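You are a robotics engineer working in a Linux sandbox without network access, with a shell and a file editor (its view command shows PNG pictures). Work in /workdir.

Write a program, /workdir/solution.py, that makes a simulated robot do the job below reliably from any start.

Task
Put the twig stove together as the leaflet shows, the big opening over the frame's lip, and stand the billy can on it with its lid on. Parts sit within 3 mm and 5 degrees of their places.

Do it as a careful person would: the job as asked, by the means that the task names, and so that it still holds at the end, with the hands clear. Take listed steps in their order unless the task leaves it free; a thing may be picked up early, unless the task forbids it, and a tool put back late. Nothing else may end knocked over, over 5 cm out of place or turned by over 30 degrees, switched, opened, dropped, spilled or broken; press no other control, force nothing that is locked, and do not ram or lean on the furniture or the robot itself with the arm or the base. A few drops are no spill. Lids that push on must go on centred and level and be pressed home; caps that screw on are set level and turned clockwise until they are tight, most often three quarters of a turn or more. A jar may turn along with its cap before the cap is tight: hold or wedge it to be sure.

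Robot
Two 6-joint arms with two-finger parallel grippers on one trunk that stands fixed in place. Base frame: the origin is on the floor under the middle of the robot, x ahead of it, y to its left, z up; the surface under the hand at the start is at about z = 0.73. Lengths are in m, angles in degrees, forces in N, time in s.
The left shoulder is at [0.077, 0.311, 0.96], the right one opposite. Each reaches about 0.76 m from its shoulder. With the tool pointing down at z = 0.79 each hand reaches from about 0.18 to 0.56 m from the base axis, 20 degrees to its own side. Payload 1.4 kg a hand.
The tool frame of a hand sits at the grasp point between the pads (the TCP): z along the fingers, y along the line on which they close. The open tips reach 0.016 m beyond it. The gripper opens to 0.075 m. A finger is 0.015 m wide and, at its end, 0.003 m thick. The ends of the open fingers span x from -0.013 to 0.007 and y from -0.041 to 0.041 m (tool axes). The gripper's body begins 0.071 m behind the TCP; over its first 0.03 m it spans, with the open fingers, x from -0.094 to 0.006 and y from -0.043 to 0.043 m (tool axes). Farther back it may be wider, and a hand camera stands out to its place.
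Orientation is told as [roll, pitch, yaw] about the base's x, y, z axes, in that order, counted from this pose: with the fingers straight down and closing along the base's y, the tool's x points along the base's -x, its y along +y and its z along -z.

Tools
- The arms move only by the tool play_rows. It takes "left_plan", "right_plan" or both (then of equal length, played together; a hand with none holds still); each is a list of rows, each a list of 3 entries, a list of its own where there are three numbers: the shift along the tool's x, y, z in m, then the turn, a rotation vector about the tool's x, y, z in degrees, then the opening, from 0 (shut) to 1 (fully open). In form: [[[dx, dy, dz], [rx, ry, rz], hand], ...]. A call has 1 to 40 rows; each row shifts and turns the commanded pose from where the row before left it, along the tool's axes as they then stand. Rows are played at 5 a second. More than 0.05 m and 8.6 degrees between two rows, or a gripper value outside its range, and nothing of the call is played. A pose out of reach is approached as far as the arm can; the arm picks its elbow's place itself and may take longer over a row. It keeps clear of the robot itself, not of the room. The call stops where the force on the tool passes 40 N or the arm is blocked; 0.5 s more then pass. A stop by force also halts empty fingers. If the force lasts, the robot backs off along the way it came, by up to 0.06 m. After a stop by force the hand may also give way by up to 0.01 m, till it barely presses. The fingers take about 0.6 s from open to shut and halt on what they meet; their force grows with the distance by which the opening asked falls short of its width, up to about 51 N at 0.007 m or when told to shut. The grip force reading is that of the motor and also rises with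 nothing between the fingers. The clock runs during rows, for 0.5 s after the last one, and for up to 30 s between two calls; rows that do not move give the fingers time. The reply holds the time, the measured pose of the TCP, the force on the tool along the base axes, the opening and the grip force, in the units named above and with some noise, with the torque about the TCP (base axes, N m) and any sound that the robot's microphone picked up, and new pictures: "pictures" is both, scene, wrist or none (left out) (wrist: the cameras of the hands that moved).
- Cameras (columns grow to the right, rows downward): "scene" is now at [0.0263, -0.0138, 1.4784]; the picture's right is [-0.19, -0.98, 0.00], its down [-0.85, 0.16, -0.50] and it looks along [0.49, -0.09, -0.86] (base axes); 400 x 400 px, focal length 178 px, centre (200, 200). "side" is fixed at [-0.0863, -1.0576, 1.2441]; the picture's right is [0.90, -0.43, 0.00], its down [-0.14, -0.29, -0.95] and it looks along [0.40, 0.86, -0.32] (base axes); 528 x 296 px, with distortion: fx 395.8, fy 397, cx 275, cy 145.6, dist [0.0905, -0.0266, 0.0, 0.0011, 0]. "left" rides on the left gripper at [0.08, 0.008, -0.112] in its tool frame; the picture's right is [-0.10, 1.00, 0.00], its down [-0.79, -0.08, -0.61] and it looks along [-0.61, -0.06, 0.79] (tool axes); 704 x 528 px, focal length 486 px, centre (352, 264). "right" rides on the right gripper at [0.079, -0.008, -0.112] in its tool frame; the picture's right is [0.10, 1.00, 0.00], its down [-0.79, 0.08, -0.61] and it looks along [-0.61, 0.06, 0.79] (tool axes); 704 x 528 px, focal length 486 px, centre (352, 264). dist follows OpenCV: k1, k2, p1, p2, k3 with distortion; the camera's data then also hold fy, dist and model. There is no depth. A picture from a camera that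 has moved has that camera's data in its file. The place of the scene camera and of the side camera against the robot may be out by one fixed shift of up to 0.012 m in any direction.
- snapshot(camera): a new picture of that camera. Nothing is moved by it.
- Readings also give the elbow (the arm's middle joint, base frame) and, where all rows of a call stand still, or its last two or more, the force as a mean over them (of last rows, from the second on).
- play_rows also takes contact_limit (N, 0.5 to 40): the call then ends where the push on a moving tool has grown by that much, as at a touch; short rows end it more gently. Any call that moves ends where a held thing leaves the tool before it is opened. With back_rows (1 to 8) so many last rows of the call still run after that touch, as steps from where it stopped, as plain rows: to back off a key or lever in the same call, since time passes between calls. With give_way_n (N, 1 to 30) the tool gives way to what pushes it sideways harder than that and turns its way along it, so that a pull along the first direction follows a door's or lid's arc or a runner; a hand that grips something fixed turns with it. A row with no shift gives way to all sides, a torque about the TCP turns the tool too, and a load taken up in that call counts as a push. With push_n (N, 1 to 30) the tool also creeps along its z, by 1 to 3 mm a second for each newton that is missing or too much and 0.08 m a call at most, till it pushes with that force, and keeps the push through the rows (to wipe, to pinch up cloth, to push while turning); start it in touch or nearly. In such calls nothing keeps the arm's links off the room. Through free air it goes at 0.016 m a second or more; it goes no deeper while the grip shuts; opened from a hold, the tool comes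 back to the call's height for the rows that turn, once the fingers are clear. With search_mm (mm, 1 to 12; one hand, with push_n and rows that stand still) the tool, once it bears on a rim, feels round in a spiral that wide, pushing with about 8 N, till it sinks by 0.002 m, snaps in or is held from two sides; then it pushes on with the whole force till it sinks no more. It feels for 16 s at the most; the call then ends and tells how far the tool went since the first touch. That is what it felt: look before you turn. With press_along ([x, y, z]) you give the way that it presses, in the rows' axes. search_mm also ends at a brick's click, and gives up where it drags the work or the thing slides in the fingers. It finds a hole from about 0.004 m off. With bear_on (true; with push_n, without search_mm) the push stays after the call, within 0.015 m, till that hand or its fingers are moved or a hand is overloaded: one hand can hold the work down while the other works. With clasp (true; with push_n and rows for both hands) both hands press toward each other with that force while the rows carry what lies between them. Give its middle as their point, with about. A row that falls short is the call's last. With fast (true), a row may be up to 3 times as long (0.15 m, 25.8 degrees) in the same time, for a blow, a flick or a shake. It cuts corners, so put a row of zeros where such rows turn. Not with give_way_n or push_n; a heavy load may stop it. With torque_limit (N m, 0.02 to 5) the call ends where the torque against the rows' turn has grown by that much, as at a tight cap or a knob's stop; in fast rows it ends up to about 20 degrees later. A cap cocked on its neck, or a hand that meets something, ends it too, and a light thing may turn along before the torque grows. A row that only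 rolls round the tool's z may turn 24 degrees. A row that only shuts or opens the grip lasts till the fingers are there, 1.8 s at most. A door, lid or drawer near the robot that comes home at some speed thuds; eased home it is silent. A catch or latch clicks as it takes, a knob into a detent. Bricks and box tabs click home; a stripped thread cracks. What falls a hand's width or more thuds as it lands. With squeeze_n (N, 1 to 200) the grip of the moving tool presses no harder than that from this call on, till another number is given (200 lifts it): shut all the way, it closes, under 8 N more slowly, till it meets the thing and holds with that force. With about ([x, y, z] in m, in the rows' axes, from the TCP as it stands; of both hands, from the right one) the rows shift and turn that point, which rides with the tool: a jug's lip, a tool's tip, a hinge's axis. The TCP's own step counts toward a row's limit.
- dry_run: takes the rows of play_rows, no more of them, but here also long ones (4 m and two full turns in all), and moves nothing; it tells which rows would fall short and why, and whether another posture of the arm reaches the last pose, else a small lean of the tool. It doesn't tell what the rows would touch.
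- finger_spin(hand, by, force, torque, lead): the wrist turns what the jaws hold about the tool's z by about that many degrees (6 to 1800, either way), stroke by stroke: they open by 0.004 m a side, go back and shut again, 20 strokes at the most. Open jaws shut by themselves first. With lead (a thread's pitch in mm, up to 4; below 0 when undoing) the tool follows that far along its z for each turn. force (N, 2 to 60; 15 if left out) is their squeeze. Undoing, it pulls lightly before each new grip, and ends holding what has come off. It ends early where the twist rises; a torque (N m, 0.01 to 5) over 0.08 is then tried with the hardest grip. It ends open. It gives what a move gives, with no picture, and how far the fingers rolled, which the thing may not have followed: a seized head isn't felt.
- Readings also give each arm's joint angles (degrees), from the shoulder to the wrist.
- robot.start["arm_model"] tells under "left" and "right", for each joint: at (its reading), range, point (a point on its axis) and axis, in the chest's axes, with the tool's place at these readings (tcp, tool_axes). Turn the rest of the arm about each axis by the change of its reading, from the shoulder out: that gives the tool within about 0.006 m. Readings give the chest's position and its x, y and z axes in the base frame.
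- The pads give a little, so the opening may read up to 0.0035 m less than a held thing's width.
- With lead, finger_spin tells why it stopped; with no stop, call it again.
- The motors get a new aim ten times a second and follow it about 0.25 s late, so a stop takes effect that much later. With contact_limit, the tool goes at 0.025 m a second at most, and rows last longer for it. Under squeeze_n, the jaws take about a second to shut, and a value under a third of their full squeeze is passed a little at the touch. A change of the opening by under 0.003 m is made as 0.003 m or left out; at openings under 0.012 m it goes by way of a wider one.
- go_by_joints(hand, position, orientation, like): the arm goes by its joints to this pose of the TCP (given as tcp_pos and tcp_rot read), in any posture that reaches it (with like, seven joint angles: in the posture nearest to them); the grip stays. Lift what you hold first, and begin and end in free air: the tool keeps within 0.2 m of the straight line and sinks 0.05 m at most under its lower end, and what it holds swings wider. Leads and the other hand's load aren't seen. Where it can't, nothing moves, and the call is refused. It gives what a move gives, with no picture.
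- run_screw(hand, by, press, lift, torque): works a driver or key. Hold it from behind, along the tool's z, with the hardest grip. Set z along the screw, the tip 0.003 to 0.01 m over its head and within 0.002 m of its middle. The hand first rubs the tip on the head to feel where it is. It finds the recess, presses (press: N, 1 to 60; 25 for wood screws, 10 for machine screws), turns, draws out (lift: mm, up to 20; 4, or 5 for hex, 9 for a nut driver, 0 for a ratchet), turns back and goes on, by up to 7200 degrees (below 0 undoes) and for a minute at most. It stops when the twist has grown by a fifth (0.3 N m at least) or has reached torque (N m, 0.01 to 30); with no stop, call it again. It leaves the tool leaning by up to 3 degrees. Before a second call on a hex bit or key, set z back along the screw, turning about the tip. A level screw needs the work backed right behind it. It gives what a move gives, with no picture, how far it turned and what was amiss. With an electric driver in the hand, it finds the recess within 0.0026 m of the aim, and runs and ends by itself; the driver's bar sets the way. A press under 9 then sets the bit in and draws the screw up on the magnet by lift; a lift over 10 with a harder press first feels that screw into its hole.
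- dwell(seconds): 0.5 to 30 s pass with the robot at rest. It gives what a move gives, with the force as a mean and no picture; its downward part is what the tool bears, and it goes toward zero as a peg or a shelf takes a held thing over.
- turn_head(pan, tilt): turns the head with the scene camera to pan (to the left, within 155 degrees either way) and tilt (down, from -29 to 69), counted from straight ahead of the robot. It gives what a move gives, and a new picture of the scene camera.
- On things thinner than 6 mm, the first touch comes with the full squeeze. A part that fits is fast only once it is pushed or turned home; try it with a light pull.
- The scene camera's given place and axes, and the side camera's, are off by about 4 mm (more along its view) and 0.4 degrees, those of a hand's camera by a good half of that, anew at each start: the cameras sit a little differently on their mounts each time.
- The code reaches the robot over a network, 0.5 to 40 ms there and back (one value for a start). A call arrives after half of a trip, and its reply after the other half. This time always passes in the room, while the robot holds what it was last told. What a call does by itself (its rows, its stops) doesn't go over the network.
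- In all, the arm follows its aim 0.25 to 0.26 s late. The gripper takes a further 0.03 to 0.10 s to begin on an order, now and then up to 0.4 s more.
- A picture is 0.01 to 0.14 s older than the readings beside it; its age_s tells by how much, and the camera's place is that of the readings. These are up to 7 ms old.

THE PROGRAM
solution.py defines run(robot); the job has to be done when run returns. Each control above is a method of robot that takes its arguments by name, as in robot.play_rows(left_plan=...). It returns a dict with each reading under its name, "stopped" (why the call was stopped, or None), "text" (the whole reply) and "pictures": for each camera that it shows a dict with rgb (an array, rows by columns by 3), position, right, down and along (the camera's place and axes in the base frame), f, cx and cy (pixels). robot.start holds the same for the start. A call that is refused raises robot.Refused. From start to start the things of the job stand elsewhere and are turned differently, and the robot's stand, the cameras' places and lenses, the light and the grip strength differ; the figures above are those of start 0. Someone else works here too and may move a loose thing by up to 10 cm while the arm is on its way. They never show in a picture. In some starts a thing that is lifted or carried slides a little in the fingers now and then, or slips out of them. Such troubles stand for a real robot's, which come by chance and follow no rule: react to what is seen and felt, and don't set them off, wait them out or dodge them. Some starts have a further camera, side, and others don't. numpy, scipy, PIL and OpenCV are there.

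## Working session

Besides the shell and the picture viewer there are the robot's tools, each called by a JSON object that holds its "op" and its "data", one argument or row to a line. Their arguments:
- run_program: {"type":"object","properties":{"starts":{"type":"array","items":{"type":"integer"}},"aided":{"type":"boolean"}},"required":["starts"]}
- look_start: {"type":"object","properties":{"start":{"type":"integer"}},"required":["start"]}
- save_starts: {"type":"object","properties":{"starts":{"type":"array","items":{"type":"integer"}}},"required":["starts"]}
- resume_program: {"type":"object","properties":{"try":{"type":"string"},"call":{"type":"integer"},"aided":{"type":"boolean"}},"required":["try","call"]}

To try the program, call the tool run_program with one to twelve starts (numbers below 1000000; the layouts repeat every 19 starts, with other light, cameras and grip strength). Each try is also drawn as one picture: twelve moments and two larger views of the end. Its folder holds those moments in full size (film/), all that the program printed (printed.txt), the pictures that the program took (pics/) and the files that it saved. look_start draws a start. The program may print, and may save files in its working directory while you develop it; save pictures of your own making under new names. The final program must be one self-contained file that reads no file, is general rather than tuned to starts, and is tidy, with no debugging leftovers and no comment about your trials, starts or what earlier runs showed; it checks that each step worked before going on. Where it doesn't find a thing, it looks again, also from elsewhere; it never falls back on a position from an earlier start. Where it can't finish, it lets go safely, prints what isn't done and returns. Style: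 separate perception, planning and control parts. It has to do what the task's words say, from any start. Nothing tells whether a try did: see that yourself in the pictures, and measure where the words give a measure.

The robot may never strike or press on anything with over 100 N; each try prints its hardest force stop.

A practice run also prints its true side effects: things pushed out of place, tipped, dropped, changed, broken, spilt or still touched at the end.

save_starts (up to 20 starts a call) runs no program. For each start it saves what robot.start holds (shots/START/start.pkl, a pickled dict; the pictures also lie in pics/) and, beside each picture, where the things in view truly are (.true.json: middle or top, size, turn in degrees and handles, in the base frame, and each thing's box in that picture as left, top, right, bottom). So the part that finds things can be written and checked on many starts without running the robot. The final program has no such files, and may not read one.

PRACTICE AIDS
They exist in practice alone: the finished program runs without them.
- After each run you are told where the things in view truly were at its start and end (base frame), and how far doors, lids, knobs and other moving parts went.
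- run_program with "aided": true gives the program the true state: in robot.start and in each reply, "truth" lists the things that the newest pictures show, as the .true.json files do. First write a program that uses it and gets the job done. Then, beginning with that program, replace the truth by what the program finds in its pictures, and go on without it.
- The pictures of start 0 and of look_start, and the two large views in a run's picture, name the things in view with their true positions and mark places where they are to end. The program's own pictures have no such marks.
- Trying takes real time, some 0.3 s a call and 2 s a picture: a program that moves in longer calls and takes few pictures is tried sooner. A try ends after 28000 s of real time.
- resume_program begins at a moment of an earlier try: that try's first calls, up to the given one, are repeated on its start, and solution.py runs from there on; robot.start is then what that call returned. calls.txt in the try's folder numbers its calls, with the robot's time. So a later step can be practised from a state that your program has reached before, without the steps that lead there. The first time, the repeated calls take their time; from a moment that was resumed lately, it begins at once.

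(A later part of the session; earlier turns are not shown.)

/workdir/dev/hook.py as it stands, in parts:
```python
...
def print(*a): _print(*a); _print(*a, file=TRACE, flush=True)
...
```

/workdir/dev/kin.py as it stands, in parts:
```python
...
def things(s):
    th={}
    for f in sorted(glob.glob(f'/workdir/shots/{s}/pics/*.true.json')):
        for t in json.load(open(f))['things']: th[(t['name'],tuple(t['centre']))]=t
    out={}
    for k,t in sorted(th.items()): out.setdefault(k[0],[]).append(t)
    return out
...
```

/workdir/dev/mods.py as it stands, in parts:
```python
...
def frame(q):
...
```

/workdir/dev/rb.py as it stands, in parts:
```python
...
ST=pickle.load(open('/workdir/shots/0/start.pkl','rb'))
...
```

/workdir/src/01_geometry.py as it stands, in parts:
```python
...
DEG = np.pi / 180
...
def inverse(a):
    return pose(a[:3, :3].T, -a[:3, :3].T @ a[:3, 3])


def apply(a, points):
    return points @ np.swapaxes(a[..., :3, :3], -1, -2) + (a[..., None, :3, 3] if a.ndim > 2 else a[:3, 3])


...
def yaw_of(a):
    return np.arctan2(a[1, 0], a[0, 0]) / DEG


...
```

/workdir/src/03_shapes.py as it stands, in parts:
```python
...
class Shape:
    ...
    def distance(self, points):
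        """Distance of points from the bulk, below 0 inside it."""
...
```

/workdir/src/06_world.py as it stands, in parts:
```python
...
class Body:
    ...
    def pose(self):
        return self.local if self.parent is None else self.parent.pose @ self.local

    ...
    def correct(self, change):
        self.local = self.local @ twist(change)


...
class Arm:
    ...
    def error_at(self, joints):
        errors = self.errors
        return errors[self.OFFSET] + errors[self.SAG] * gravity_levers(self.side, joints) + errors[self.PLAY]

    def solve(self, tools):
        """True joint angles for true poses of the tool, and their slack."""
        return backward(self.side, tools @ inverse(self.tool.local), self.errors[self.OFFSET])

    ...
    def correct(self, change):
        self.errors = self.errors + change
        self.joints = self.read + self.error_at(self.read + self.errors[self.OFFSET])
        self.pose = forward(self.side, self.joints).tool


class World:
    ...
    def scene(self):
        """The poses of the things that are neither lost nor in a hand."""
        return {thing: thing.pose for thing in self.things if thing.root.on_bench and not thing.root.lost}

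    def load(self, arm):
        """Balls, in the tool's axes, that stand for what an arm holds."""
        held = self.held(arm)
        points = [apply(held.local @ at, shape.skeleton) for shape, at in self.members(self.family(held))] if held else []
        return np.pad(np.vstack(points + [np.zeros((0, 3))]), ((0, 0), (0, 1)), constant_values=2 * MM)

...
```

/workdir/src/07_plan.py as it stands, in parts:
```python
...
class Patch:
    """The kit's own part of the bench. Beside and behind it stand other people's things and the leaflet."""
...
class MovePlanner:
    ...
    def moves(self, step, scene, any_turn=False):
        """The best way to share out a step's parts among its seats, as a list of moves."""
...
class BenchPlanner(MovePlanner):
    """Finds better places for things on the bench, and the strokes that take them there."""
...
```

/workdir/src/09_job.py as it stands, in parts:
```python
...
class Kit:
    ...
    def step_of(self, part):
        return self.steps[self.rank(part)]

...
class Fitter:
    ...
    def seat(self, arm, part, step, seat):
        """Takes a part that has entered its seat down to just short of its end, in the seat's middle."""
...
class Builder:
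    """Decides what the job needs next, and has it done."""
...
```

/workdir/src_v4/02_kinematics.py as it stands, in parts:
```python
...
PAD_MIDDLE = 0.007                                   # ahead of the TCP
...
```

```bash
cd /workdir/dev; export OMP_NUM_THREADS=1; cat > st.py <<'E'
"""state(run,n): a Builder as it stood at picture n"""
from rb import *
import kin
class RB: start=ST
def state(run,n):
    L,M=mont.load(run);R={r['n']:r for r in L if 'n' in r};r=R[n];B=Builder(RB);K=B.kit;W=B.world
    for a,q,e,tool,o in zip(W.arms,r['joints'],r['errors'],r['tools'],r['openings']):
        a.errors=e;a.read=q-a.error_at(q);a.correct(0);a.tool.local=inverse(a.pose)@tool;a.opening=o
    first=next(x for x in R.values() if not any(l for _,_,l in x['poses']))
    for t,(_,p,_) in zip(K.things[:6],first['poses']): t.home=p
    B.pilot.patch=Patch([apply(p,t.shape.skeleton)[:,:2] for t,(_,p,_) in zip(K.things[:6],first['poses'])]);B.planner=BenchPlanner(W,B.pilot.patch)
    P={t:p for t,(_,p,_) in zip(K.things,r['poses'])}
    for t in K.things:
        t.lost=False;t.parent,t.local=None,P[t]
    for t in K.things[1:]:
        if t in(K.rack,K.rest): continue
        s=K.step_of(t);c=[(s.base,q) for q in s.seats]+[(t.holder,t.home)]*bool(t.holder)
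        for par,q in c:
            if np.linalg.norm((P[par]@q-P[t])[:3,3])<.005:
                t.parent,t.local=par,inverse(P[par])@P[t]
                if par is s.base: B.seats[t]=q
        for a in W.arms:
            if t.parent is None and a.opening==0 and t.shape.distance(apply(inverse(P[t])@a.tool.pose,np.array([[0,0,PAD_MIDDLE]])))[0]<.004: t.parent,t.local=a.tool,inverse(a.tool.pose)@P[t]
    W.covariance*=0.01
    return B,r
E
cat > b4.py <<'E'
from st import *
B,r=state('021_start8',int(sys.argv[1]));K=B.kit;sc=B.world.scene();print([(t.name,t.pose[:2,3].round(3),round(yaw_of(t.pose))) for t in K.things[:6]],len(B.seats))
for at in (False,True):
    m=B.planner.moves(K.steps[4],sc,at)[0];print(m.merit,m.arm.side,(m.arm.solve(K.frame.pose@m.seat@m.grip)[0]/DEG).round())
print([ (a.errors[:6]/DEG).round(1) for a in B.world.arms])
E
grep -E "#(9[0-9]|10[0-9]) |slide|pick" ../runs/021_start8/trace.txt | cut -c1-70 | tail -32 | head -20; python3 b4.py 96; python3 b4.py 103
```

```text
1063    #93 r frame*:0.82n1062 d0.1,0.0 | frame:0.87n403 d0.3,0.0 | ba
1081    #94 l frame*:0.78n1237 d0.5,0.1 | frame:0.88n133 d0.1,0.0 | ba
1086    #95 r frame*:0.83n1044 d0.1,0.0 | frame:0.83n376 d0.1,0.0 | ba
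1093   #96 l frame*:0.79n1269 d0.4,0.1 | frame:0.92n143 d0.3,0.0 | bar
1096   #97 r frame*:0.83n1241 d0.0,0.0 | frame:0.86n379 d0.1,0.0 | bar
1109  slide billy can by right/billy can m16 d[-40.   0.] r60
1116    #98 r can:0.92n285 d2.0,0.3 | lid:0.87n170 d1.2,0.1
1121    #99 r can:0.90n280 d0.3,0.1 | lid:0.86n171 d0.5,0.0
1143   #100 r can:0.87n331 d8.4,12.2 | lid:0.84n45 d1.1,0.1
1149   #101 r mark_turn can:0.69n63 (-0.4)
1150  pick right billy can tilt50
1159    #102 r can:0.87n153 d1.1,0.4
1162    #103 r can:0.64n209 d2.2,1.6
1165    #104 r can:0.69n206 d0.6,0.7
1176   #105 r can:0.69n182 d3.6,2.1
1218   #106 l frame*:0.84n1478 d1.0,0.1 | frame:0.90n391 d0.5,0.1 | ca
1222   #107 r can:0.84n185 d7.1,4.3 | holder:0.90n44 d3.6,0.4
1229    #108 l frame*:0.84n1364 d0.1,0.0 | frame:0.89n403 d0.2,0.1 | c
1233    #109 r can:0.84n186 d5.2,1.1 | holder:0.85n36 d0.9,0.1
1343  pick left billy can tilt20
[('frame', array([0.483, 0.097]), -75), ('lid', array([ 0.343, -0.218]), 0), ('billy can', array([ 0.477, -0.166]), 79), ('plate holder', array([0.435, 0.301]), -101), ('bar rest', array([0.327, 0.138]), 72), ('grate', array([0.484, 0.098]), -75)] 7
-17.135935311539857 right [  39.   68.   14.   95.    8. -114.]
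13.408 right [ 41.  47.  56.  42.  -9. -13.]
[array([ 0.5, -1.1,  0.8,  1.2, -3.4, -2.5]), array([-1.8,  0. , -0.1,  4.1,  2.4, -0.7])]
[('frame', array([0.484, 0.098]), -75), ('lid', array([ 0.343, -0.217]), 0), ('billy can', array([ 0.447, -0.17 ]), 125), ('plate holder', array([0.436, 0.302]), -101), ('bar rest', array([0.327, 0.139]), 72), ('grate', array([0.484, 0.099]), -75)] 7
11.0 right [35. 50. 54. 55. 46. 61.]
13.408 left [-25.  20.  99.  29.  17.  25.]
[array([ 0.6, -1.1,  0.8,  1.1, -3.4, -2.6]), array([-1.8, -0.1, -0.1,  3.9,  2.4, -0.7])]
```

```bash
cd /workdir; ls; wc -l src/*; cat src/01* src/02* src/03*
```

```text
__pycache__
build.sh
dev
pics
runs
shots
solution.py
src
src_v1
src_v2
src_v3
src_v4
start0
tab.py
v
   113 src/01_geometry.py
   114 src/02_kinematics.py
   193 src/03_shapes.py
   182 src/04_vision.py
    55 src/05_survey.py
   323 src/06_world.py
   509 src/07_plan.py
   232 src/08_control.py
   552 src/09_job.py
  2273 total
"""Put the twig stove together and stand the billy can on it, lid on.

Perception  fits edge models of the parts to the hand cameras' pictures and keeps one Kalman filter
            over the places of all things and over the errors of both arms.
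Planning    picks the building site, the grips, the views and collision-free paths.
Control     plays paths on the soft arms and trims them by their readings.
The job     takes the leaflet's steps in order and checks each one.

Poses are 4x4 matrices in metres. A small motion is a 6-vector: shift, then rotation vector.
"""
import copy
import functools
import itertools
from collections import Counter, namedtuple

import cv2
import numpy as np
from scipy.sparse.csgraph import dijkstra
from scipy.spatial import ConvexHull, KDTree
from scipy.spatial.distance import cdist
from scipy.spatial.transform import Rotation

MM = 0.001
DEG = np.pi / 180
BENCH_Z = 0.73
LEFT, RIGHT = 'left', 'right'


class Failure(Exception):
    """A step that did not work."""


# ======================================================================================================
# Geometry
# ======================================================================================================

def pose(rotation, position):
    result = np.eye(4)
    result[:3, :3], result[:3, 3] = rotation, position
    return result


def shift(x=0.0, y=0.0, z=0.0):
    return pose(np.eye(3), (x, y, z))


def turn(axis, degrees):
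    return twist(np.eye(6)[3 + 'xyz'.index(axis)] * degrees * DEG)


def twist(motion):
    """The pose of a small motion, or the poses of many."""
    motion = np.asarray(motion, float)
    result = np.zeros(motion.shape[:-1] + (4, 4))
    result[..., :3, :3] = Rotation.from_rotvec(motion[..., 3:]).as_matrix()
    result[..., :3, 3], result[..., 3, 3] = motion[..., :3], 1
    return result


def motion_between(a, b):
    """The motion, in a's axes, that takes pose a to pose b."""
    step = inverse(a) @ b
    return np.r_[step[:3, 3], Rotation.from_matrix(step[:3, :3]).as_rotvec()]


def inverse(a):
    return pose(a[:3, :3].T, -a[:3, :3].T @ a[:3, 3])


def apply(a, points):
    return points @ np.swapaxes(a[..., :3, :3], -1, -2) + (a[..., None, :3, 3] if a.ndim > 2 else a[:3, 3])


def adjoint(a):
    """Carries a small motion from a's axes to those that a is given in."""
    result = np.zeros((6, 6))
    result[:3, :3] = result[3:, 3:] = a[:3, :3]
    result[:3, 3:] = np.cross(a[:3, 3], a[:3, :3].T).T
    return result


def line(a, b, count):
    """Poses from a (left out) straight to b."""
    return a @ twist(np.linspace(0, 1, count + 1)[1:, None] * motion_between(a, b))


def gap(a, b):
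    """How far apart two poses are, a turn counted by what it does 6 cm from the middle."""
    motion = motion_between(a, b)
    return np.hypot(np.linalg.norm(motion[:3]), 0.06 * np.linalg.norm(motion[3:]))


def raised(a, height):
    return shift(z=height) @ a


def on_bench(x, y, yaw):
    return shift(x, y, BENCH_Z) @ turn('z', yaw)


def yaw_of(a):
    return np.arctan2(a[1, 0], a[0, 0]) / DEG


def upright(a):
    """The pose on the bench that is nearest to a."""
    return on_bench(*a[:2, 3], yaw_of(a))


def spread(millimetres, degrees):
    """Covariance of a small motion from its standard deviations (one or three of each)."""
    return np.diag(np.r_[np.ones(3) * millimetres * MM, np.ones(3) * degrees * DEG] ** 2)


# ======================================================================================================
# The arms' kinematics and shape
# ======================================================================================================

TOOL_DOWN = np.diag([-1.0, 1.0, -1.0, 1.0])
SHOULDER = {LEFT: np.array([0.06, 0.3, 0.96]), RIGHT: np.array([0.06, -0.3, 0.96])}
SHOULDER_LINK, UPPER_ARM, WRIST_LINK = 0.02, 0.264, 0.074
FOREARM, FOREARM_BEND = np.hypot(0.245, 0.06), np.arctan2(0.06, 0.245)
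WRIST_TO_TCP = np.array([0.044, 0.0, 0.1663])
JOINT_LOW = np.array([-100, -40, 21, -88, -86, -118]) * DEG
JOINT_HIGH = np.array([100, 118, 165, 88, 86, 118]) * DEG
FULL_OPENING = 0.075
PAD_MIDDLE = 0.007                                   # ahead of the TCP

Chain = namedtuple('Chain', 'tool points axes')


def _rotations(axis, angles):
    i, j = (axis + 1) % 3, (axis + 2) % 3
    result = np.zeros(np.shape(angles) + (3, 3))
    result[..., axis, axis] = 1
    result[..., i, i] = result[..., j, j] = np.cos(angles)
    result[..., j, i], result[..., i, j] = np.sin(angles), -np.sin(angles)
    return result


def _turned(x, y, angle):
    cos, sin = np.cos(angle), np.sin(angle)
    return cos * x - sin * y, sin * x + cos * y


def _span(elbow):
    return np.sqrt(UPPER_ARM ** 2 + FOREARM ** 2 + 2 * UPPER_ARM * FOREARM * np.cos(elbow - FOREARM_BEND))


def forward(side, joints):
    """Tool pose, joint points and joint axes for one or many sets of six joint angles."""
    swing, shoulder, elbow, pitch, bend, roll = np.moveaxis(joints, -1, 0)
    base = _rotations(2, swing)
    upper = base @ _rotations(1, shoulder)
    fore = base @ _rotations(1, shoulder + elbow - FOREARM_BEND)
    link = base @ _rotations(1, shoulder + elbow + pitch - np.pi)
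    wrist = link @ _rotations(0, bend)
    points = [SHOULDER[side] + 0 * base[..., 0]]
    for step in (SHOULDER_LINK * base[..., 0], UPPER_ARM * upper[..., 2], FOREARM * fore[..., 2],
                 -WRIST_LINK * link[..., 2], 0):
        points.append(points[-1] + step)
    tool = np.zeros(np.shape(swing) + (4, 4))
    tool[..., :3, :3] = wrist @ _rotations(2, roll) @ TOOL_DOWN[:3, :3]
    tool[..., :3, 3], tool[..., 3, 3] = points[-1] + tool[..., :3, :3] @ WRIST_TO_TCP, 1
    axes = [base[..., 2], base[..., 1], base[..., 1], base[..., 1], link[..., 0], wrist[..., 2]]
    return Chain(tool, np.stack(points, -2), np.stack(axes, -2))


def backward(side, tool, offset=0.0):
    """Joint angles for one or many tool poses, and their slack (below 0: out of reach).

    The slack is the least of the degrees left to the limits of joints that read offset too low, and of
    the stretch left in the arm, counted in steps of 1.5 mm.
    """
    wrist = tool[..., :3, 3] - tool[..., :3, :3] @ WRIST_TO_TCP - SHOULDER[side]
    swing = np.arctan2(wrist[..., 1], wrist[..., 0])
    (xx, xy), (zx, zy) = (_turned(tool[..., 0, k], tool[..., 1, k], -swing) for k in (0, 2))
    bend, lean = np.arcsin(np.clip(zy, -1, 1)), np.arctan2(-zx, -tool[..., 2, 2])
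    xz, xx = _turned(tool[..., 2, 0], xx, -lean)
    roll = np.arctan2(-_turned(xy, xz, -bend)[0], -xx)
    out = np.hypot(wrist[..., 0], wrist[..., 1]) - SHOULDER_LINK + WRIST_LINK * np.sin(lean)
    up = wrist[..., 2] + WRIST_LINK * np.cos(lean)
    span = np.hypot(out, up)
    fold = np.arccos(np.clip((span ** 2 - UPPER_ARM ** 2 - FOREARM ** 2) / (2 * UPPER_ARM * FOREARM), -1, 1))
    shoulder = np.arctan2(out, up) - np.arctan2(FOREARM * np.sin(fold), UPPER_ARM + FOREARM * np.cos(fold))
    elbow = fold + FOREARM_BEND
    joints = np.stack([swing, shoulder, elbow, lean - shoulder - elbow + np.pi, bend, roll], -1)
    read = joints - offset
    slack = np.minimum(read - JOINT_LOW, JOINT_HIGH - read).min(-1) / DEG
    stretch = _span(JOINT_LOW[2]) - _span(read[..., 2]) - np.maximum(span - UPPER_ARM - FOREARM, 0)
    return joints, np.minimum(slack, stretch / (1.5 * MM))


def jacobian(side, joints):
    """The tool's small motion, in base axes about the base's origin, for each joint's turn."""
    chain = forward(side, joints)
    return np.hstack([np.cross(chain.points, chain.axes), chain.axes]).T


def gravity_levers(side, joints):
    """The lever with which the arm's own weight turns each joint."""
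    chain = forward(side, joints)
    hand = apply(chain.tool, np.array([[-0.04, 0.0, -0.12]]))
    forearm = chain.points[..., 2:4, :].mean(-2, keepdims=True)
    middles = hand + np.array([0, 0.4, 0.4, 0, 0, 0])[:, None] * (forearm - hand)
    return (np.cross(middles - chain.points, (0, 0, -1)) * chain.axes).sum(-1)


FINGER_BALLS = np.array([(0, 2, 12, 4), (-1, 3, 3, 6), (-3, 4, -8, 8), (-4, 5, -20, 10), (-3, 7, -35, 11),
                         (-20, 6, -33, 10), (-4, 9, -53, 13), (-28, 9, -51, 13), (-54, 8, -56, 12),
                         (-80, 8, -62, 12)]) * MM
HAND_BALLS = np.array([(x, y, -77, 19) for x in (-8, -44, -80) for y in (-30, 0, 30)]
                      + [(-44, 0, z, 35) for z in (-105, -135, -166, -190)]
                      + [(88, 0, -123, 31), (50, 0, -123, 14), (10, 0, -123, 14)]) * MM


def arm_balls(side, joints, opening, load=()):
    """Centres and radii of balls that stand for an arm in one or many postures; load is in tool axes."""
    chain = forward(side, joints)
    finger = FINGER_BALLS + (0, opening * FULL_OPENING / 2, 0, 0)
    hand = np.vstack([finger, finger * (1, -1, 1, 1), HAND_BALLS, np.reshape(load, (-1, 4))])
    elbow, wrist, centre = (chain.points[..., k, :] for k in (2, 3, 4))
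    links = [elbow + (wrist - elbow) * t for t in (0, 0.25, 0.5, 0.75, 1)]
    links.append(centre + 0.056 * chain.axes[..., 4, :])
    centres = np.concatenate([apply(chain.tool, hand[:, :3]), np.stack(links, -2)], -2)
    return centres, np.r_[hand[:, 3], 0.06, 0.05, 0.045, 0.045, 0.042, 0.04]


# ======================================================================================================
# The kit: shapes (in mm here, in m once built) and the places that the leaflet shows
# ======================================================================================================

Mark = namedtuple('Mark', 'shape turns rest')


class Shape:
    """A thing's edges for the cameras, and its bulk for sight lines and clearance."""

    def __init__(self, symmetry=1, sheet=False):
        self.symmetry, self.sheet, self.mark = symmetry, sheet, None
        self.look_alikes = []                            # other poses in which it shows much the same edges
        self.points, self.directions = np.zeros((0, 3)), np.zeros((0, 3))
        self.boxes, self.rounds = np.zeros((0, 3, 2)), []

    def edges(self, corners, closed=False):
        corners = np.array(list(corners) + list(corners[:1]) * closed, float) * MM
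        for a, b in zip(corners, corners[1:]):
            length = np.linalg.norm(b - a)
            count = max(1, round(length / (3 * MM)))
            self.points = np.vstack([self.points, a + (b - a) * (np.arange(count)[:, None] + 0.5) / count])
            self.directions = np.vstack([self.directions, np.tile((b - a) / length, (count, 1))])

    def circle(self, centre, radius, axes=(0, 1)):
        angles = np.linspace(0, 2 * np.pi, max(12, round(2 * radius)), endpoint=False)[:, None]
        u, v = np.eye(3)[list(axes)]
        outward, along = np.cos(angles) * u + np.sin(angles) * v, np.cos(angles) * v - np.sin(angles) * u
        self.points = np.vstack([self.points, (centre + radius * outward) * MM])
        self.directions = np.vstack([self.directions, along])

    def bulk(self, x, y, z):
        self.boxes = np.vstack([self.boxes, np.sort([[x, y, z]]) * MM])

    def box(self, x, y, z):
        self.bulk(x, y, z)
        plan = [(x[0], y[0]), (x[1], y[0]), (x[1], y[1]), (x[0], y[1])]
        for height in z:
            self.edges([(*corner, height) for corner in plan], closed=True)
        for corner in plan:
            self.edges([(*corner, height) for height in z])

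    def cylinder(self, radius, z, hollow=False):
        self.rounds.append((radius * MM, z[0] * MM, z[1] * MM, hollow))
        for height in z:
            self.circle((0, 0, height), radius)

    def marked_box(self, x, y, z, turns):
        """Adds the one box that tells which of so many turns an otherwise regular thing has."""
        self.mark = Mark(Shape(), turns, copy.copy(self))
        self.mark.shape.box(x, y, z)
        self.box(x, y, z)

    def outline(self, eye):
        """Edge points and their directions, with the flanks of round parts as seen from eye."""
        points, directions = [self.points], [self.directions]
        for radius, low, high, _ in self.rounds:
            heights = np.arange(low + 3 * MM, high - 2 * MM, 2 * MM)[:, None]
            half = np.arccos(radius / max(np.hypot(*eye[:2]), radius))
            for angle in np.arctan2(eye[1], eye[0]) + np.array([-half, half]):
                points.append(radius * np.array([np.cos(angle), np.sin(angle), 0]) + heights * (0, 0, 1))
                directions.append(0 * heights + (0, 0, 1))
        return np.vstack(points), np.vstack(directions)

    def edge_on(self, eye):
        """Whether eye sees too little of a sheet's face to tell its pose."""
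        return self.sheet and abs(eye[1]) < 0.2 * np.linalg.norm(eye - self.points.mean(0))

    def hides(self, eye, points):
        """Which points the shape hides from eye."""
        rays = eye - points
        rays[abs(rays) < 1e-9] = 1e-9
        inside = 0.1 * MM
        low = (self.boxes[:, :, 0] + inside - points[:, None]) / rays[:, None]
        high = (self.boxes[:, :, 1] - inside - points[:, None]) / rays[:, None]
        enter, leave = np.minimum(low, high).max(2), np.maximum(low, high).min(2)
        hidden = ((enter < leave) & (leave > 0) & (enter < 1)).any(1)
        for radius, bottom, top, hollow in self.rounds:
            square = (rays[:, :2] ** 2).sum(1)
            middle = -(rays[:, :2] * points[:, :2]).sum(1) / square
            reach = middle ** 2 - ((points[:, :2] ** 2).sum(1) - (radius - inside) ** 2) / square
            walls = middle + np.sqrt(np.maximum(reach, 0)) * [[-1], [1]]
            ends = np.sort(([[bottom + inside], [top - inside]] - points[:, 2]) / rays[:, 2], 0)
            if hollow:
                met = ((walls > np.maximum(ends[0], 0)) & (walls < np.minimum(ends[1], 1))).any(0)
            else:
                met = np.maximum(np.maximum(walls[0], ends[0]), 0) < np.minimum(np.minimum(walls[1], ends[1]), 1)
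            hidden |= met & (reach > 0)
        return hidden

    def distance(self, points):
        """Distance of points from the bulk, below 0 inside it."""
        beyond = [np.maximum(box[:, 0] - points, points - box[:, 1]) for box in self.boxes]
        for radius, bottom, top, hollow in self.rounds:
            outside = np.hypot(points[..., 0], points[..., 1]) - radius
            beyond.append(np.stack([np.maximum(outside, -outside - 3 * MM) if hollow else outside,
                                    np.maximum(bottom - points[..., 2], points[..., 2] - top)], -1))
        return np.min([np.linalg.norm(np.maximum(b, 0), axis=-1) + np.minimum(b.max(-1), 0) for b in beyond], 0)

    def skeleton(self):
        """Edge points that lie about 16 mm apart."""
        cells = np.round(self.points / (16 * MM))
        outer_first = np.argsort(-np.linalg.norm(self.points - self.points.mean(0), axis=1))
        return self.points[outer_first[np.unique(cells[outer_first], axis=0, return_index=True)[1]]]


def frame_shape():
    shape = Shape()
    shape.box((-62, 62), (-62, 62), (8, 12))
    for a, b in itertools.product((-1, 1), repeat=2):
        shape.bulk((45 * a, 59 * a), (45 * b, 59 * b), (12, 99))
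        for x, y in ((59, 59), (59, 45), (45, 59), (45, 45), (45, 50.6), (45, 53.4), (50.6, 45), (53.4, 45)):
            shape.edges([(a * x, b * y, 14), (a * x, b * y, 96)])
        for z in (12, 100):
            shape.edges([(45 * a, 59 * b, z), (59 * a, 59 * b, z), (59 * a, 45 * b, z)])
    shape.marked_box((-39, 39), (-98, -95), (8, 19.5), turns=4)
    shape.bulk((-39, 39), (-98, -62), (8, 10))
    for x, z in itertools.product((-39, 39), (8, 10)):
        shape.edges([(x, -95, z), (x, -62, z)])
    return shape


def grate_shape():
    shape = Shape(symmetry=2)
    for y in range(-39, 40, 13):
        shape.box((-49, 49), (y - 4, y + 4), (15, 17.5))
    for x in (-41.5, 41.5):
        shape.box((x - 1.5, x + 1.5), (-49, 49), (0, 15))
    shape.box((-3.1, 3.1), (-13, 13), (17.5, 37.6))
    return shape


def plate_shape(feed):
    shape = Shape(symmetry=2, sheet=True)
    notch = ((-4, 100), (-1.7, 97.5), (-1.7, 92), (1.7, 92), (1.7, 97.5), (4, 100))
    top = [] if feed else [(middle + x, z) for middle in (-24, 24) for x, z in notch]
    for y in (-1, 1):
        shape.edges([(x, y, z) for x, z in [(-49.5, 0), (-49.5, 100), *top, (49.5, 100), (49.5, 0)]], closed=True)
        for x, z in itertools.product(range(-32, 33, 16), (11,) if feed else (11, 78)):
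            shape.circle((x, y, z), 3.7, axes=(0, 2))
        for a, b in [((-25, 30), (25, 30)), ((-25, 74), (25, 74)), ((-30, 35), (-30, 69)), ((30, 35), (30, 69))] * feed:
            shape.edges([(a[0], y, a[1]), (b[0], y, b[1])])
    shape.bulk((-49.5, 49.5), (-1, 1), (0, 100))
    return shape


def bar_shape():
    shape = Shape(symmetry=2, sheet=True)
    half = [(55, 0), (58, -6), (64, -6), (64, 24)]
    for y in (-1, 1):
        shape.edges([(x, y, z) for x, z in half + [(-x, z) for x, z in half[::-1]]], closed=True)
    shape.bulk((-64, 64), (-1, 1), (0, 24))
    return shape


def can_shape():
    shape = Shape()
    shape.cylinder(44, (2, 68), hollow=True)
    for z in (3, 68):
        shape.circle((0, 0, z), 41.1)
    shape.marked_box((44, 84.8), (-6.5, 6.5), (46.5, 55.8), turns=24)
    return shape


def lid_shape():
    shape = Shape(symmetry=0)
    for radius, heights in ((40.2, (0.4, 7)), (44.75, (7.1, 9.8)), (6.8, (10, 18)), (9.7, (18, 29.6))):
        shape.cylinder(radius, heights)
    return shape


def block_shape(width, depth, height, symmetry):
    shape = Shape(symmetry)
    shape.box((-width / 2, width / 2), (-depth / 2, depth / 2), (0, height))
    return shape


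FRAME, GRATE, BAR, CAN, LID = frame_shape(), grate_shape(), bar_shape(), can_shape(), lid_shape()
FEED_PLATE, VENT_PLATE = plate_shape(feed=True), plate_shape(feed=False)
RACK, REST = block_shape(124.8, 189.4, 22, symmetry=1), block_shape(80, 70, 15.6, symmetry=2)

RACK_SLOTS = [shift(0, y * MM, 6 * MM) @ turn('x', 2.4) for y in (-75, -25, 25, 75)]
RACK.look_alikes = [shift(0, y * MM) @ turn('z', angle) for y in (0, -50, 50) for angle in (0, 180)][1:]
REST_SLOTS = [shift(0, y * MM, 7.6 * MM) for y in (-21, 21)]

GRATE_SEAT = shift(z=12 * MM)
FEED_SEAT, *VENT_SEATS = (turn('z', angle) @ shift(0, -52 * MM, 12 * MM) for angle in (0, 90, 180, 270))
BAR_SEATS = [shift(0, y * MM, 104 * MM) for y in (-24, 24)]
CAN_SEAT = shift(z=128 * MM)
LID_SEAT = shift(z=61 * MM)
```

```bash
cd /workdir; cat src/04*
```

```text
# ======================================================================================================
# Perception: fitting edge models to one picture
# ======================================================================================================

Edges = namedtuple('Edges', 'points pixels normals slopes')
Fit = namedtuple('Fit', 'pose information pull share count merit')      # share of its points that meet an edge
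NO_FIT = Fit(None, None, None, 0.0, 0, -np.inf)

ORIENTATIONS = 8
EDGE_NOISE, MODEL_ERROR = 0.65, 0.2 * MM             # in pixels, and on the thing
NEAREST = 0.06
INDEPENDENT_POINTS = 40
CHANCE_HITS = 0.3


def camera_pose(picture):
    u, _, v = np.linalg.svd(np.array([picture['right'], picture['down'], picture['along']]).T)
    return pose(u @ v, picture['position'])


def project(picture, points):
    """Pixels of points that are given in the camera's axes."""
    depth = np.maximum(points[..., 2:], 0.01)
    return points[..., :2] / depth * picture['f'] + (picture['cx'] - 0.5, picture['cy'] - 0.5)


def free_view(picture, mount, opening):
    """The part of a hand camera's picture that its own gripper leaves free."""
    free = np.ones(picture['rgb'].shape[:2], np.uint8)
    finger = np.array([(8, -1, 17), (-9, -1, 17), (8, 4, 17), (-9, 4, 17), (9, 13, -40), (9, 25, -66),
                       (9, -1, -66), (-60, -1, -66), (-60, 25, -66)]) * MM + (0, opening * FULL_OPENING / 2, 0)
    body = np.array(list(itertools.product((-90, 9), (-48, 48), (-66, -110)))) * MM
    for part in (finger, finger * (1, -1, 1), body):
        corners = project(picture, apply(inverse(mount), part))
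        cv2.fillConvexPoly(free, cv2.convexHull(corners.astype(np.int32)), 0)
    return cv2.erode(free, np.ones((13, 13), np.uint8), borderValue=0) > 0


def visible_edges(picture, free, place, members, blocked):
    """The edge points that a camera sees of a rigid group.

    place is the group's pose in the camera's axes, members are (shape, pose in the group), and blocked
    tells for points in the camera's axes whether something else hides them.
    """
    eye = inverse(place)[:3, 3]
    outlines = [shape.outline(apply(inverse(at), eye)) for shape, at in members]
    points = np.vstack([apply(at, p) for (p, _), (_, at) in zip(outlines, members)])
    directions = np.vstack([d @ at[:3, :3].T for (_, d), (_, at) in zip(outlines, members)])
    seen = apply(place, points)
    pixels = project(picture, seen)
    tangents = project(picture, apply(place, points + directions * MM)) - pixels
    lengths = np.linalg.norm(tangents, axis=1) + 1e-9
    keep = ((seen[:, 2] > NEAREST) & (lengths * seen[:, 2] > 0.25 * MM * picture['f'])
            & (pixels > 0).all(1) & (pixels < free.shape[::-1]).all(1))
    keep[keep] = free[pixels[keep, 1].astype(int), pixels[keep, 0].astype(int)]
    for shape, at in members:
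        keep[keep] = ~shape.hides(apply(inverse(at), eye), apply(inverse(at), points[keep]))
    keep[keep] = ~blocked(seen[keep])
    normals = tangents[keep, ::-1] * (-1, 1) / lengths[keep, None]
    seen = seen[keep]
    across = np.column_stack([normals, -(normals * seen[:, :2]).sum(1) / seen[:, 2]]) * picture['f'] / seen[:, 2:]
    across = across @ place[:3, :3]
    slopes = np.hstack([across, np.cross(points[keep], across)])
    return Edges(points[keep], pixels[keep], normals, slopes)


def edge_information(slopes, weights):
    """Weights of edge points as measurements; neighbours share their errors, so they count for less."""
    variances = EDGE_NOISE ** 2 + ((MODEL_ERROR * slopes[:, :3]) ** 2).sum(1)
    weights = weights * min(1, INDEPENDENT_POINTS / (weights.sum() + 1e-9)) / variances
    return slopes.T @ (slopes * weights[:, None]), weights


class Photo:
    """A hand camera's picture, prepared for finding edge models in it."""

    def __init__(self, picture, free):
        self.picture, self.free = picture, free
        image = picture['rgb'].astype(np.float32)
        self.image = cv2.GaussianBlur(np.log(image + 0.35 * np.median(image)), (0, 0), 0.7)
        self.random = np.random.default_rng(0)
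        self.levels = self._edge_maps()

    def _edge_maps(self):
        """How edge-like each pixel is for each orientation, at four degrees of blur."""
        gx, gy = (cv2.Sobel(self.image, cv2.CV_32F, *order, scale=1 / 8) for order in ((1, 0), (0, 1)))
        xx, xy, yy = (cv2.blur(cv2.transform(g, np.full((1, 3), 1 / 3)), (3, 3)) for g in (gx * gx, gx * gy, gy * gy))
        angles = np.arange(ORIENTATIONS) * np.pi / ORIENTATIONS
        across = [np.sqrt(np.maximum(c * c * xx + 2 * c * s * xy + s * s * yy, 0))
                  for c, s in zip(np.cos(angles).tolist(), np.sin(angles).tolist())]
        pyramids = []
        for k in range(ORIENTATIONS):
            strength = np.maximum(across[k] - across[k - ORIENTATIONS // 2], 0) * self.free
            pyramid = [strength / (strength + 0.03)]
            for _ in range(3):
                pyramid.append(cv2.pyrDown(pyramid[-1]))
            pyramids.append([np.pad(cv2.GaussianBlur(m, (0, 0), 0.7) - 0.7 * cv2.GaussianBlur(m, (0, 0), 3), 1)
                             for m in pyramid])
        return [np.array(maps) for maps in zip(*pyramids)]

    def _scores(self, edges, places, level):
        maps = self.levels[level]
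        bins = np.round(np.arctan2(edges.normals[:, 1], edges.normals[:, 0]) / np.pi * ORIENTATIONS).astype(int)
        pixels = project(self.picture, apply(places.astype(np.float32), edges.points.astype(np.float32)))
        cells = np.clip(pixels / 2 ** level + 1.5, 0, np.array(maps.shape[:0:-1]) - 1).astype(int)
        return maps[bins % ORIENTATIONS, cells[..., 1], cells[..., 0]].mean(1)

    def _draw(self, covariance, count):
        return self.random.normal(size=(count, 6)) @ np.linalg.cholesky(covariance).T

    def _search(self, edges, place, covariance, modes):
        """Poses near place at which the edges fit well, with their scores: a coarse to fine random search."""
        total = len(edges.points)
        edges = Edges(*(column[::max(1, total // 130)] for column in edges))
        metric = edges.slopes.T @ edges.slopes / len(edges.points)
        prior = np.linalg.inv(covariance)
        start = int(np.clip(np.log2(np.sqrt(np.trace(metric @ covariance)) / 2.5), 0, 2))
        volume = np.sqrt(np.linalg.det(np.eye(6) + covariance @ metric / 4 ** start))
        motions = self._draw(covariance, int(np.clip(30 * volume, 300, 6000)))
        motions = motions[np.argsort(-self._scores(edges, place @ twist(motions), start))]
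        found = []
        while len(motions) and len(found) < modes:
            best, apart = motions[:1], motions - motions[0]
            motions = motions[((apart @ metric) * apart).sum(1) > 4 ** (start + 1)]
            for level in (start, start, max(start - 1, 0), max(start - 1, 0), 0):
                steps = self._draw(np.linalg.inv(metric / 4 ** level / 0.7 + prior), 160)
                trials = np.vstack([best, best[np.arange(160) % len(best)] + steps])
                scores = self._scores(edges, place @ twist(trials), level) - 0.002 * ((trials @ prior) * trials).sum(1)
                best = trials[np.argsort(-scores)[:8]]
            found.append((scores.max() * np.sqrt(total), place @ twist(best[0])))
        return found

    def _nearest_edges(self, edges, blur):
        """For each edge point the offset to the picture's nearest edge, and that edge's weight."""
        span = np.arange(-int(2.5 * blur) - 1.5, int(2.5 * blur) + 1.6, 0.5)
        profile = 0
        for along in range(-2, 3):
            centres = edges.pixels + along * edges.normals[:, ::-1] * (-1, 1)
            grid = (centres[:, None] + span[:, None] * edges.normals[:, None]).astype(np.float32)
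            profile = profile + cv2.remap(self.image, grid, None, cv2.INTER_LINEAR, borderMode=cv2.BORDER_REPLICATE)
        slope = np.sqrt((((profile[:, 2:] - profile[:, :-2]) / 5) ** 2).mean(2))
        before, middle, after, span = slope[:, :-2], slope[:, 1:-1], slope[:, 2:], span[2:-2]
        merit = np.minimum(middle, 0.08) * (middle >= before) * (middle > after) * np.exp(-0.5 * (span / blur) ** 2)
        peak = np.arange(len(merit)), merit.argmax(1)
        vertex = 0.25 * (before - after)[peak] / ((before - 2 * middle + after)[peak] - 1e-9)
        weights = np.clip((middle[peak] - 0.007) / 0.025, 0, 1) * (merit[peak] > 0)
        return span[peak[1]] + np.clip(vertex, -0.5, 0.5), weights

    def _refine(self, edges_at, place, expected, covariance):
        prior = np.linalg.inv(covariance)
        for blur in (2.0, 1.4, 1.0, 1.0):
            edges = edges_at(place)
            if len(edges.points) < 12:
                return NO_FIT
            offsets, strengths = self._nearest_edges(edges, blur)
            motion, back = np.zeros(6), motion_between(place, expected)
            for _ in range(4):
                misses = offsets - edges.slopes @ motion
                information, weights = edge_information(edges.slopes, strengths / (1 + (misses / (0.5 * blur)) ** 2))
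                motion = np.linalg.solve(information + prior, edges.slopes.T @ (weights * offsets) + prior @ back)
            place = place @ twist(motion)
        misses = offsets - edges.slopes @ motion
        hits = strengths * (abs(misses) < 1)
        merit = (hits - CHANCE_HITS).sum() - back @ prior @ back
        return Fit(place, information, edges.slopes.T @ (weights * misses), hits.mean(), len(hits), merit)

    def match(self, members, guesses, covariance, blocked):
        """The best fit of a rigid group near any of the guessed poses (camera's axes)."""
        def edges_at(place):
            return visible_edges(self.picture, self.free, place, members, blocked)

        found = []
        for guess in guesses:
            edges = edges_at(guess)
            if len(edges.points) >= 12:
                modes = 6 if len(guesses) == 1 else 2
                found += [(*mode, guess) for mode in self._search(edges, guess, covariance, modes)]
        found.sort(key=lambda mode: -mode[0])
        fits = [self._refine(edges_at, place, guess, covariance) for _, place, guess in found[:2 + len(guesses) // 3]]
        return max(fits, key=lambda fit: fit.merit, default=NO_FIT)
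```

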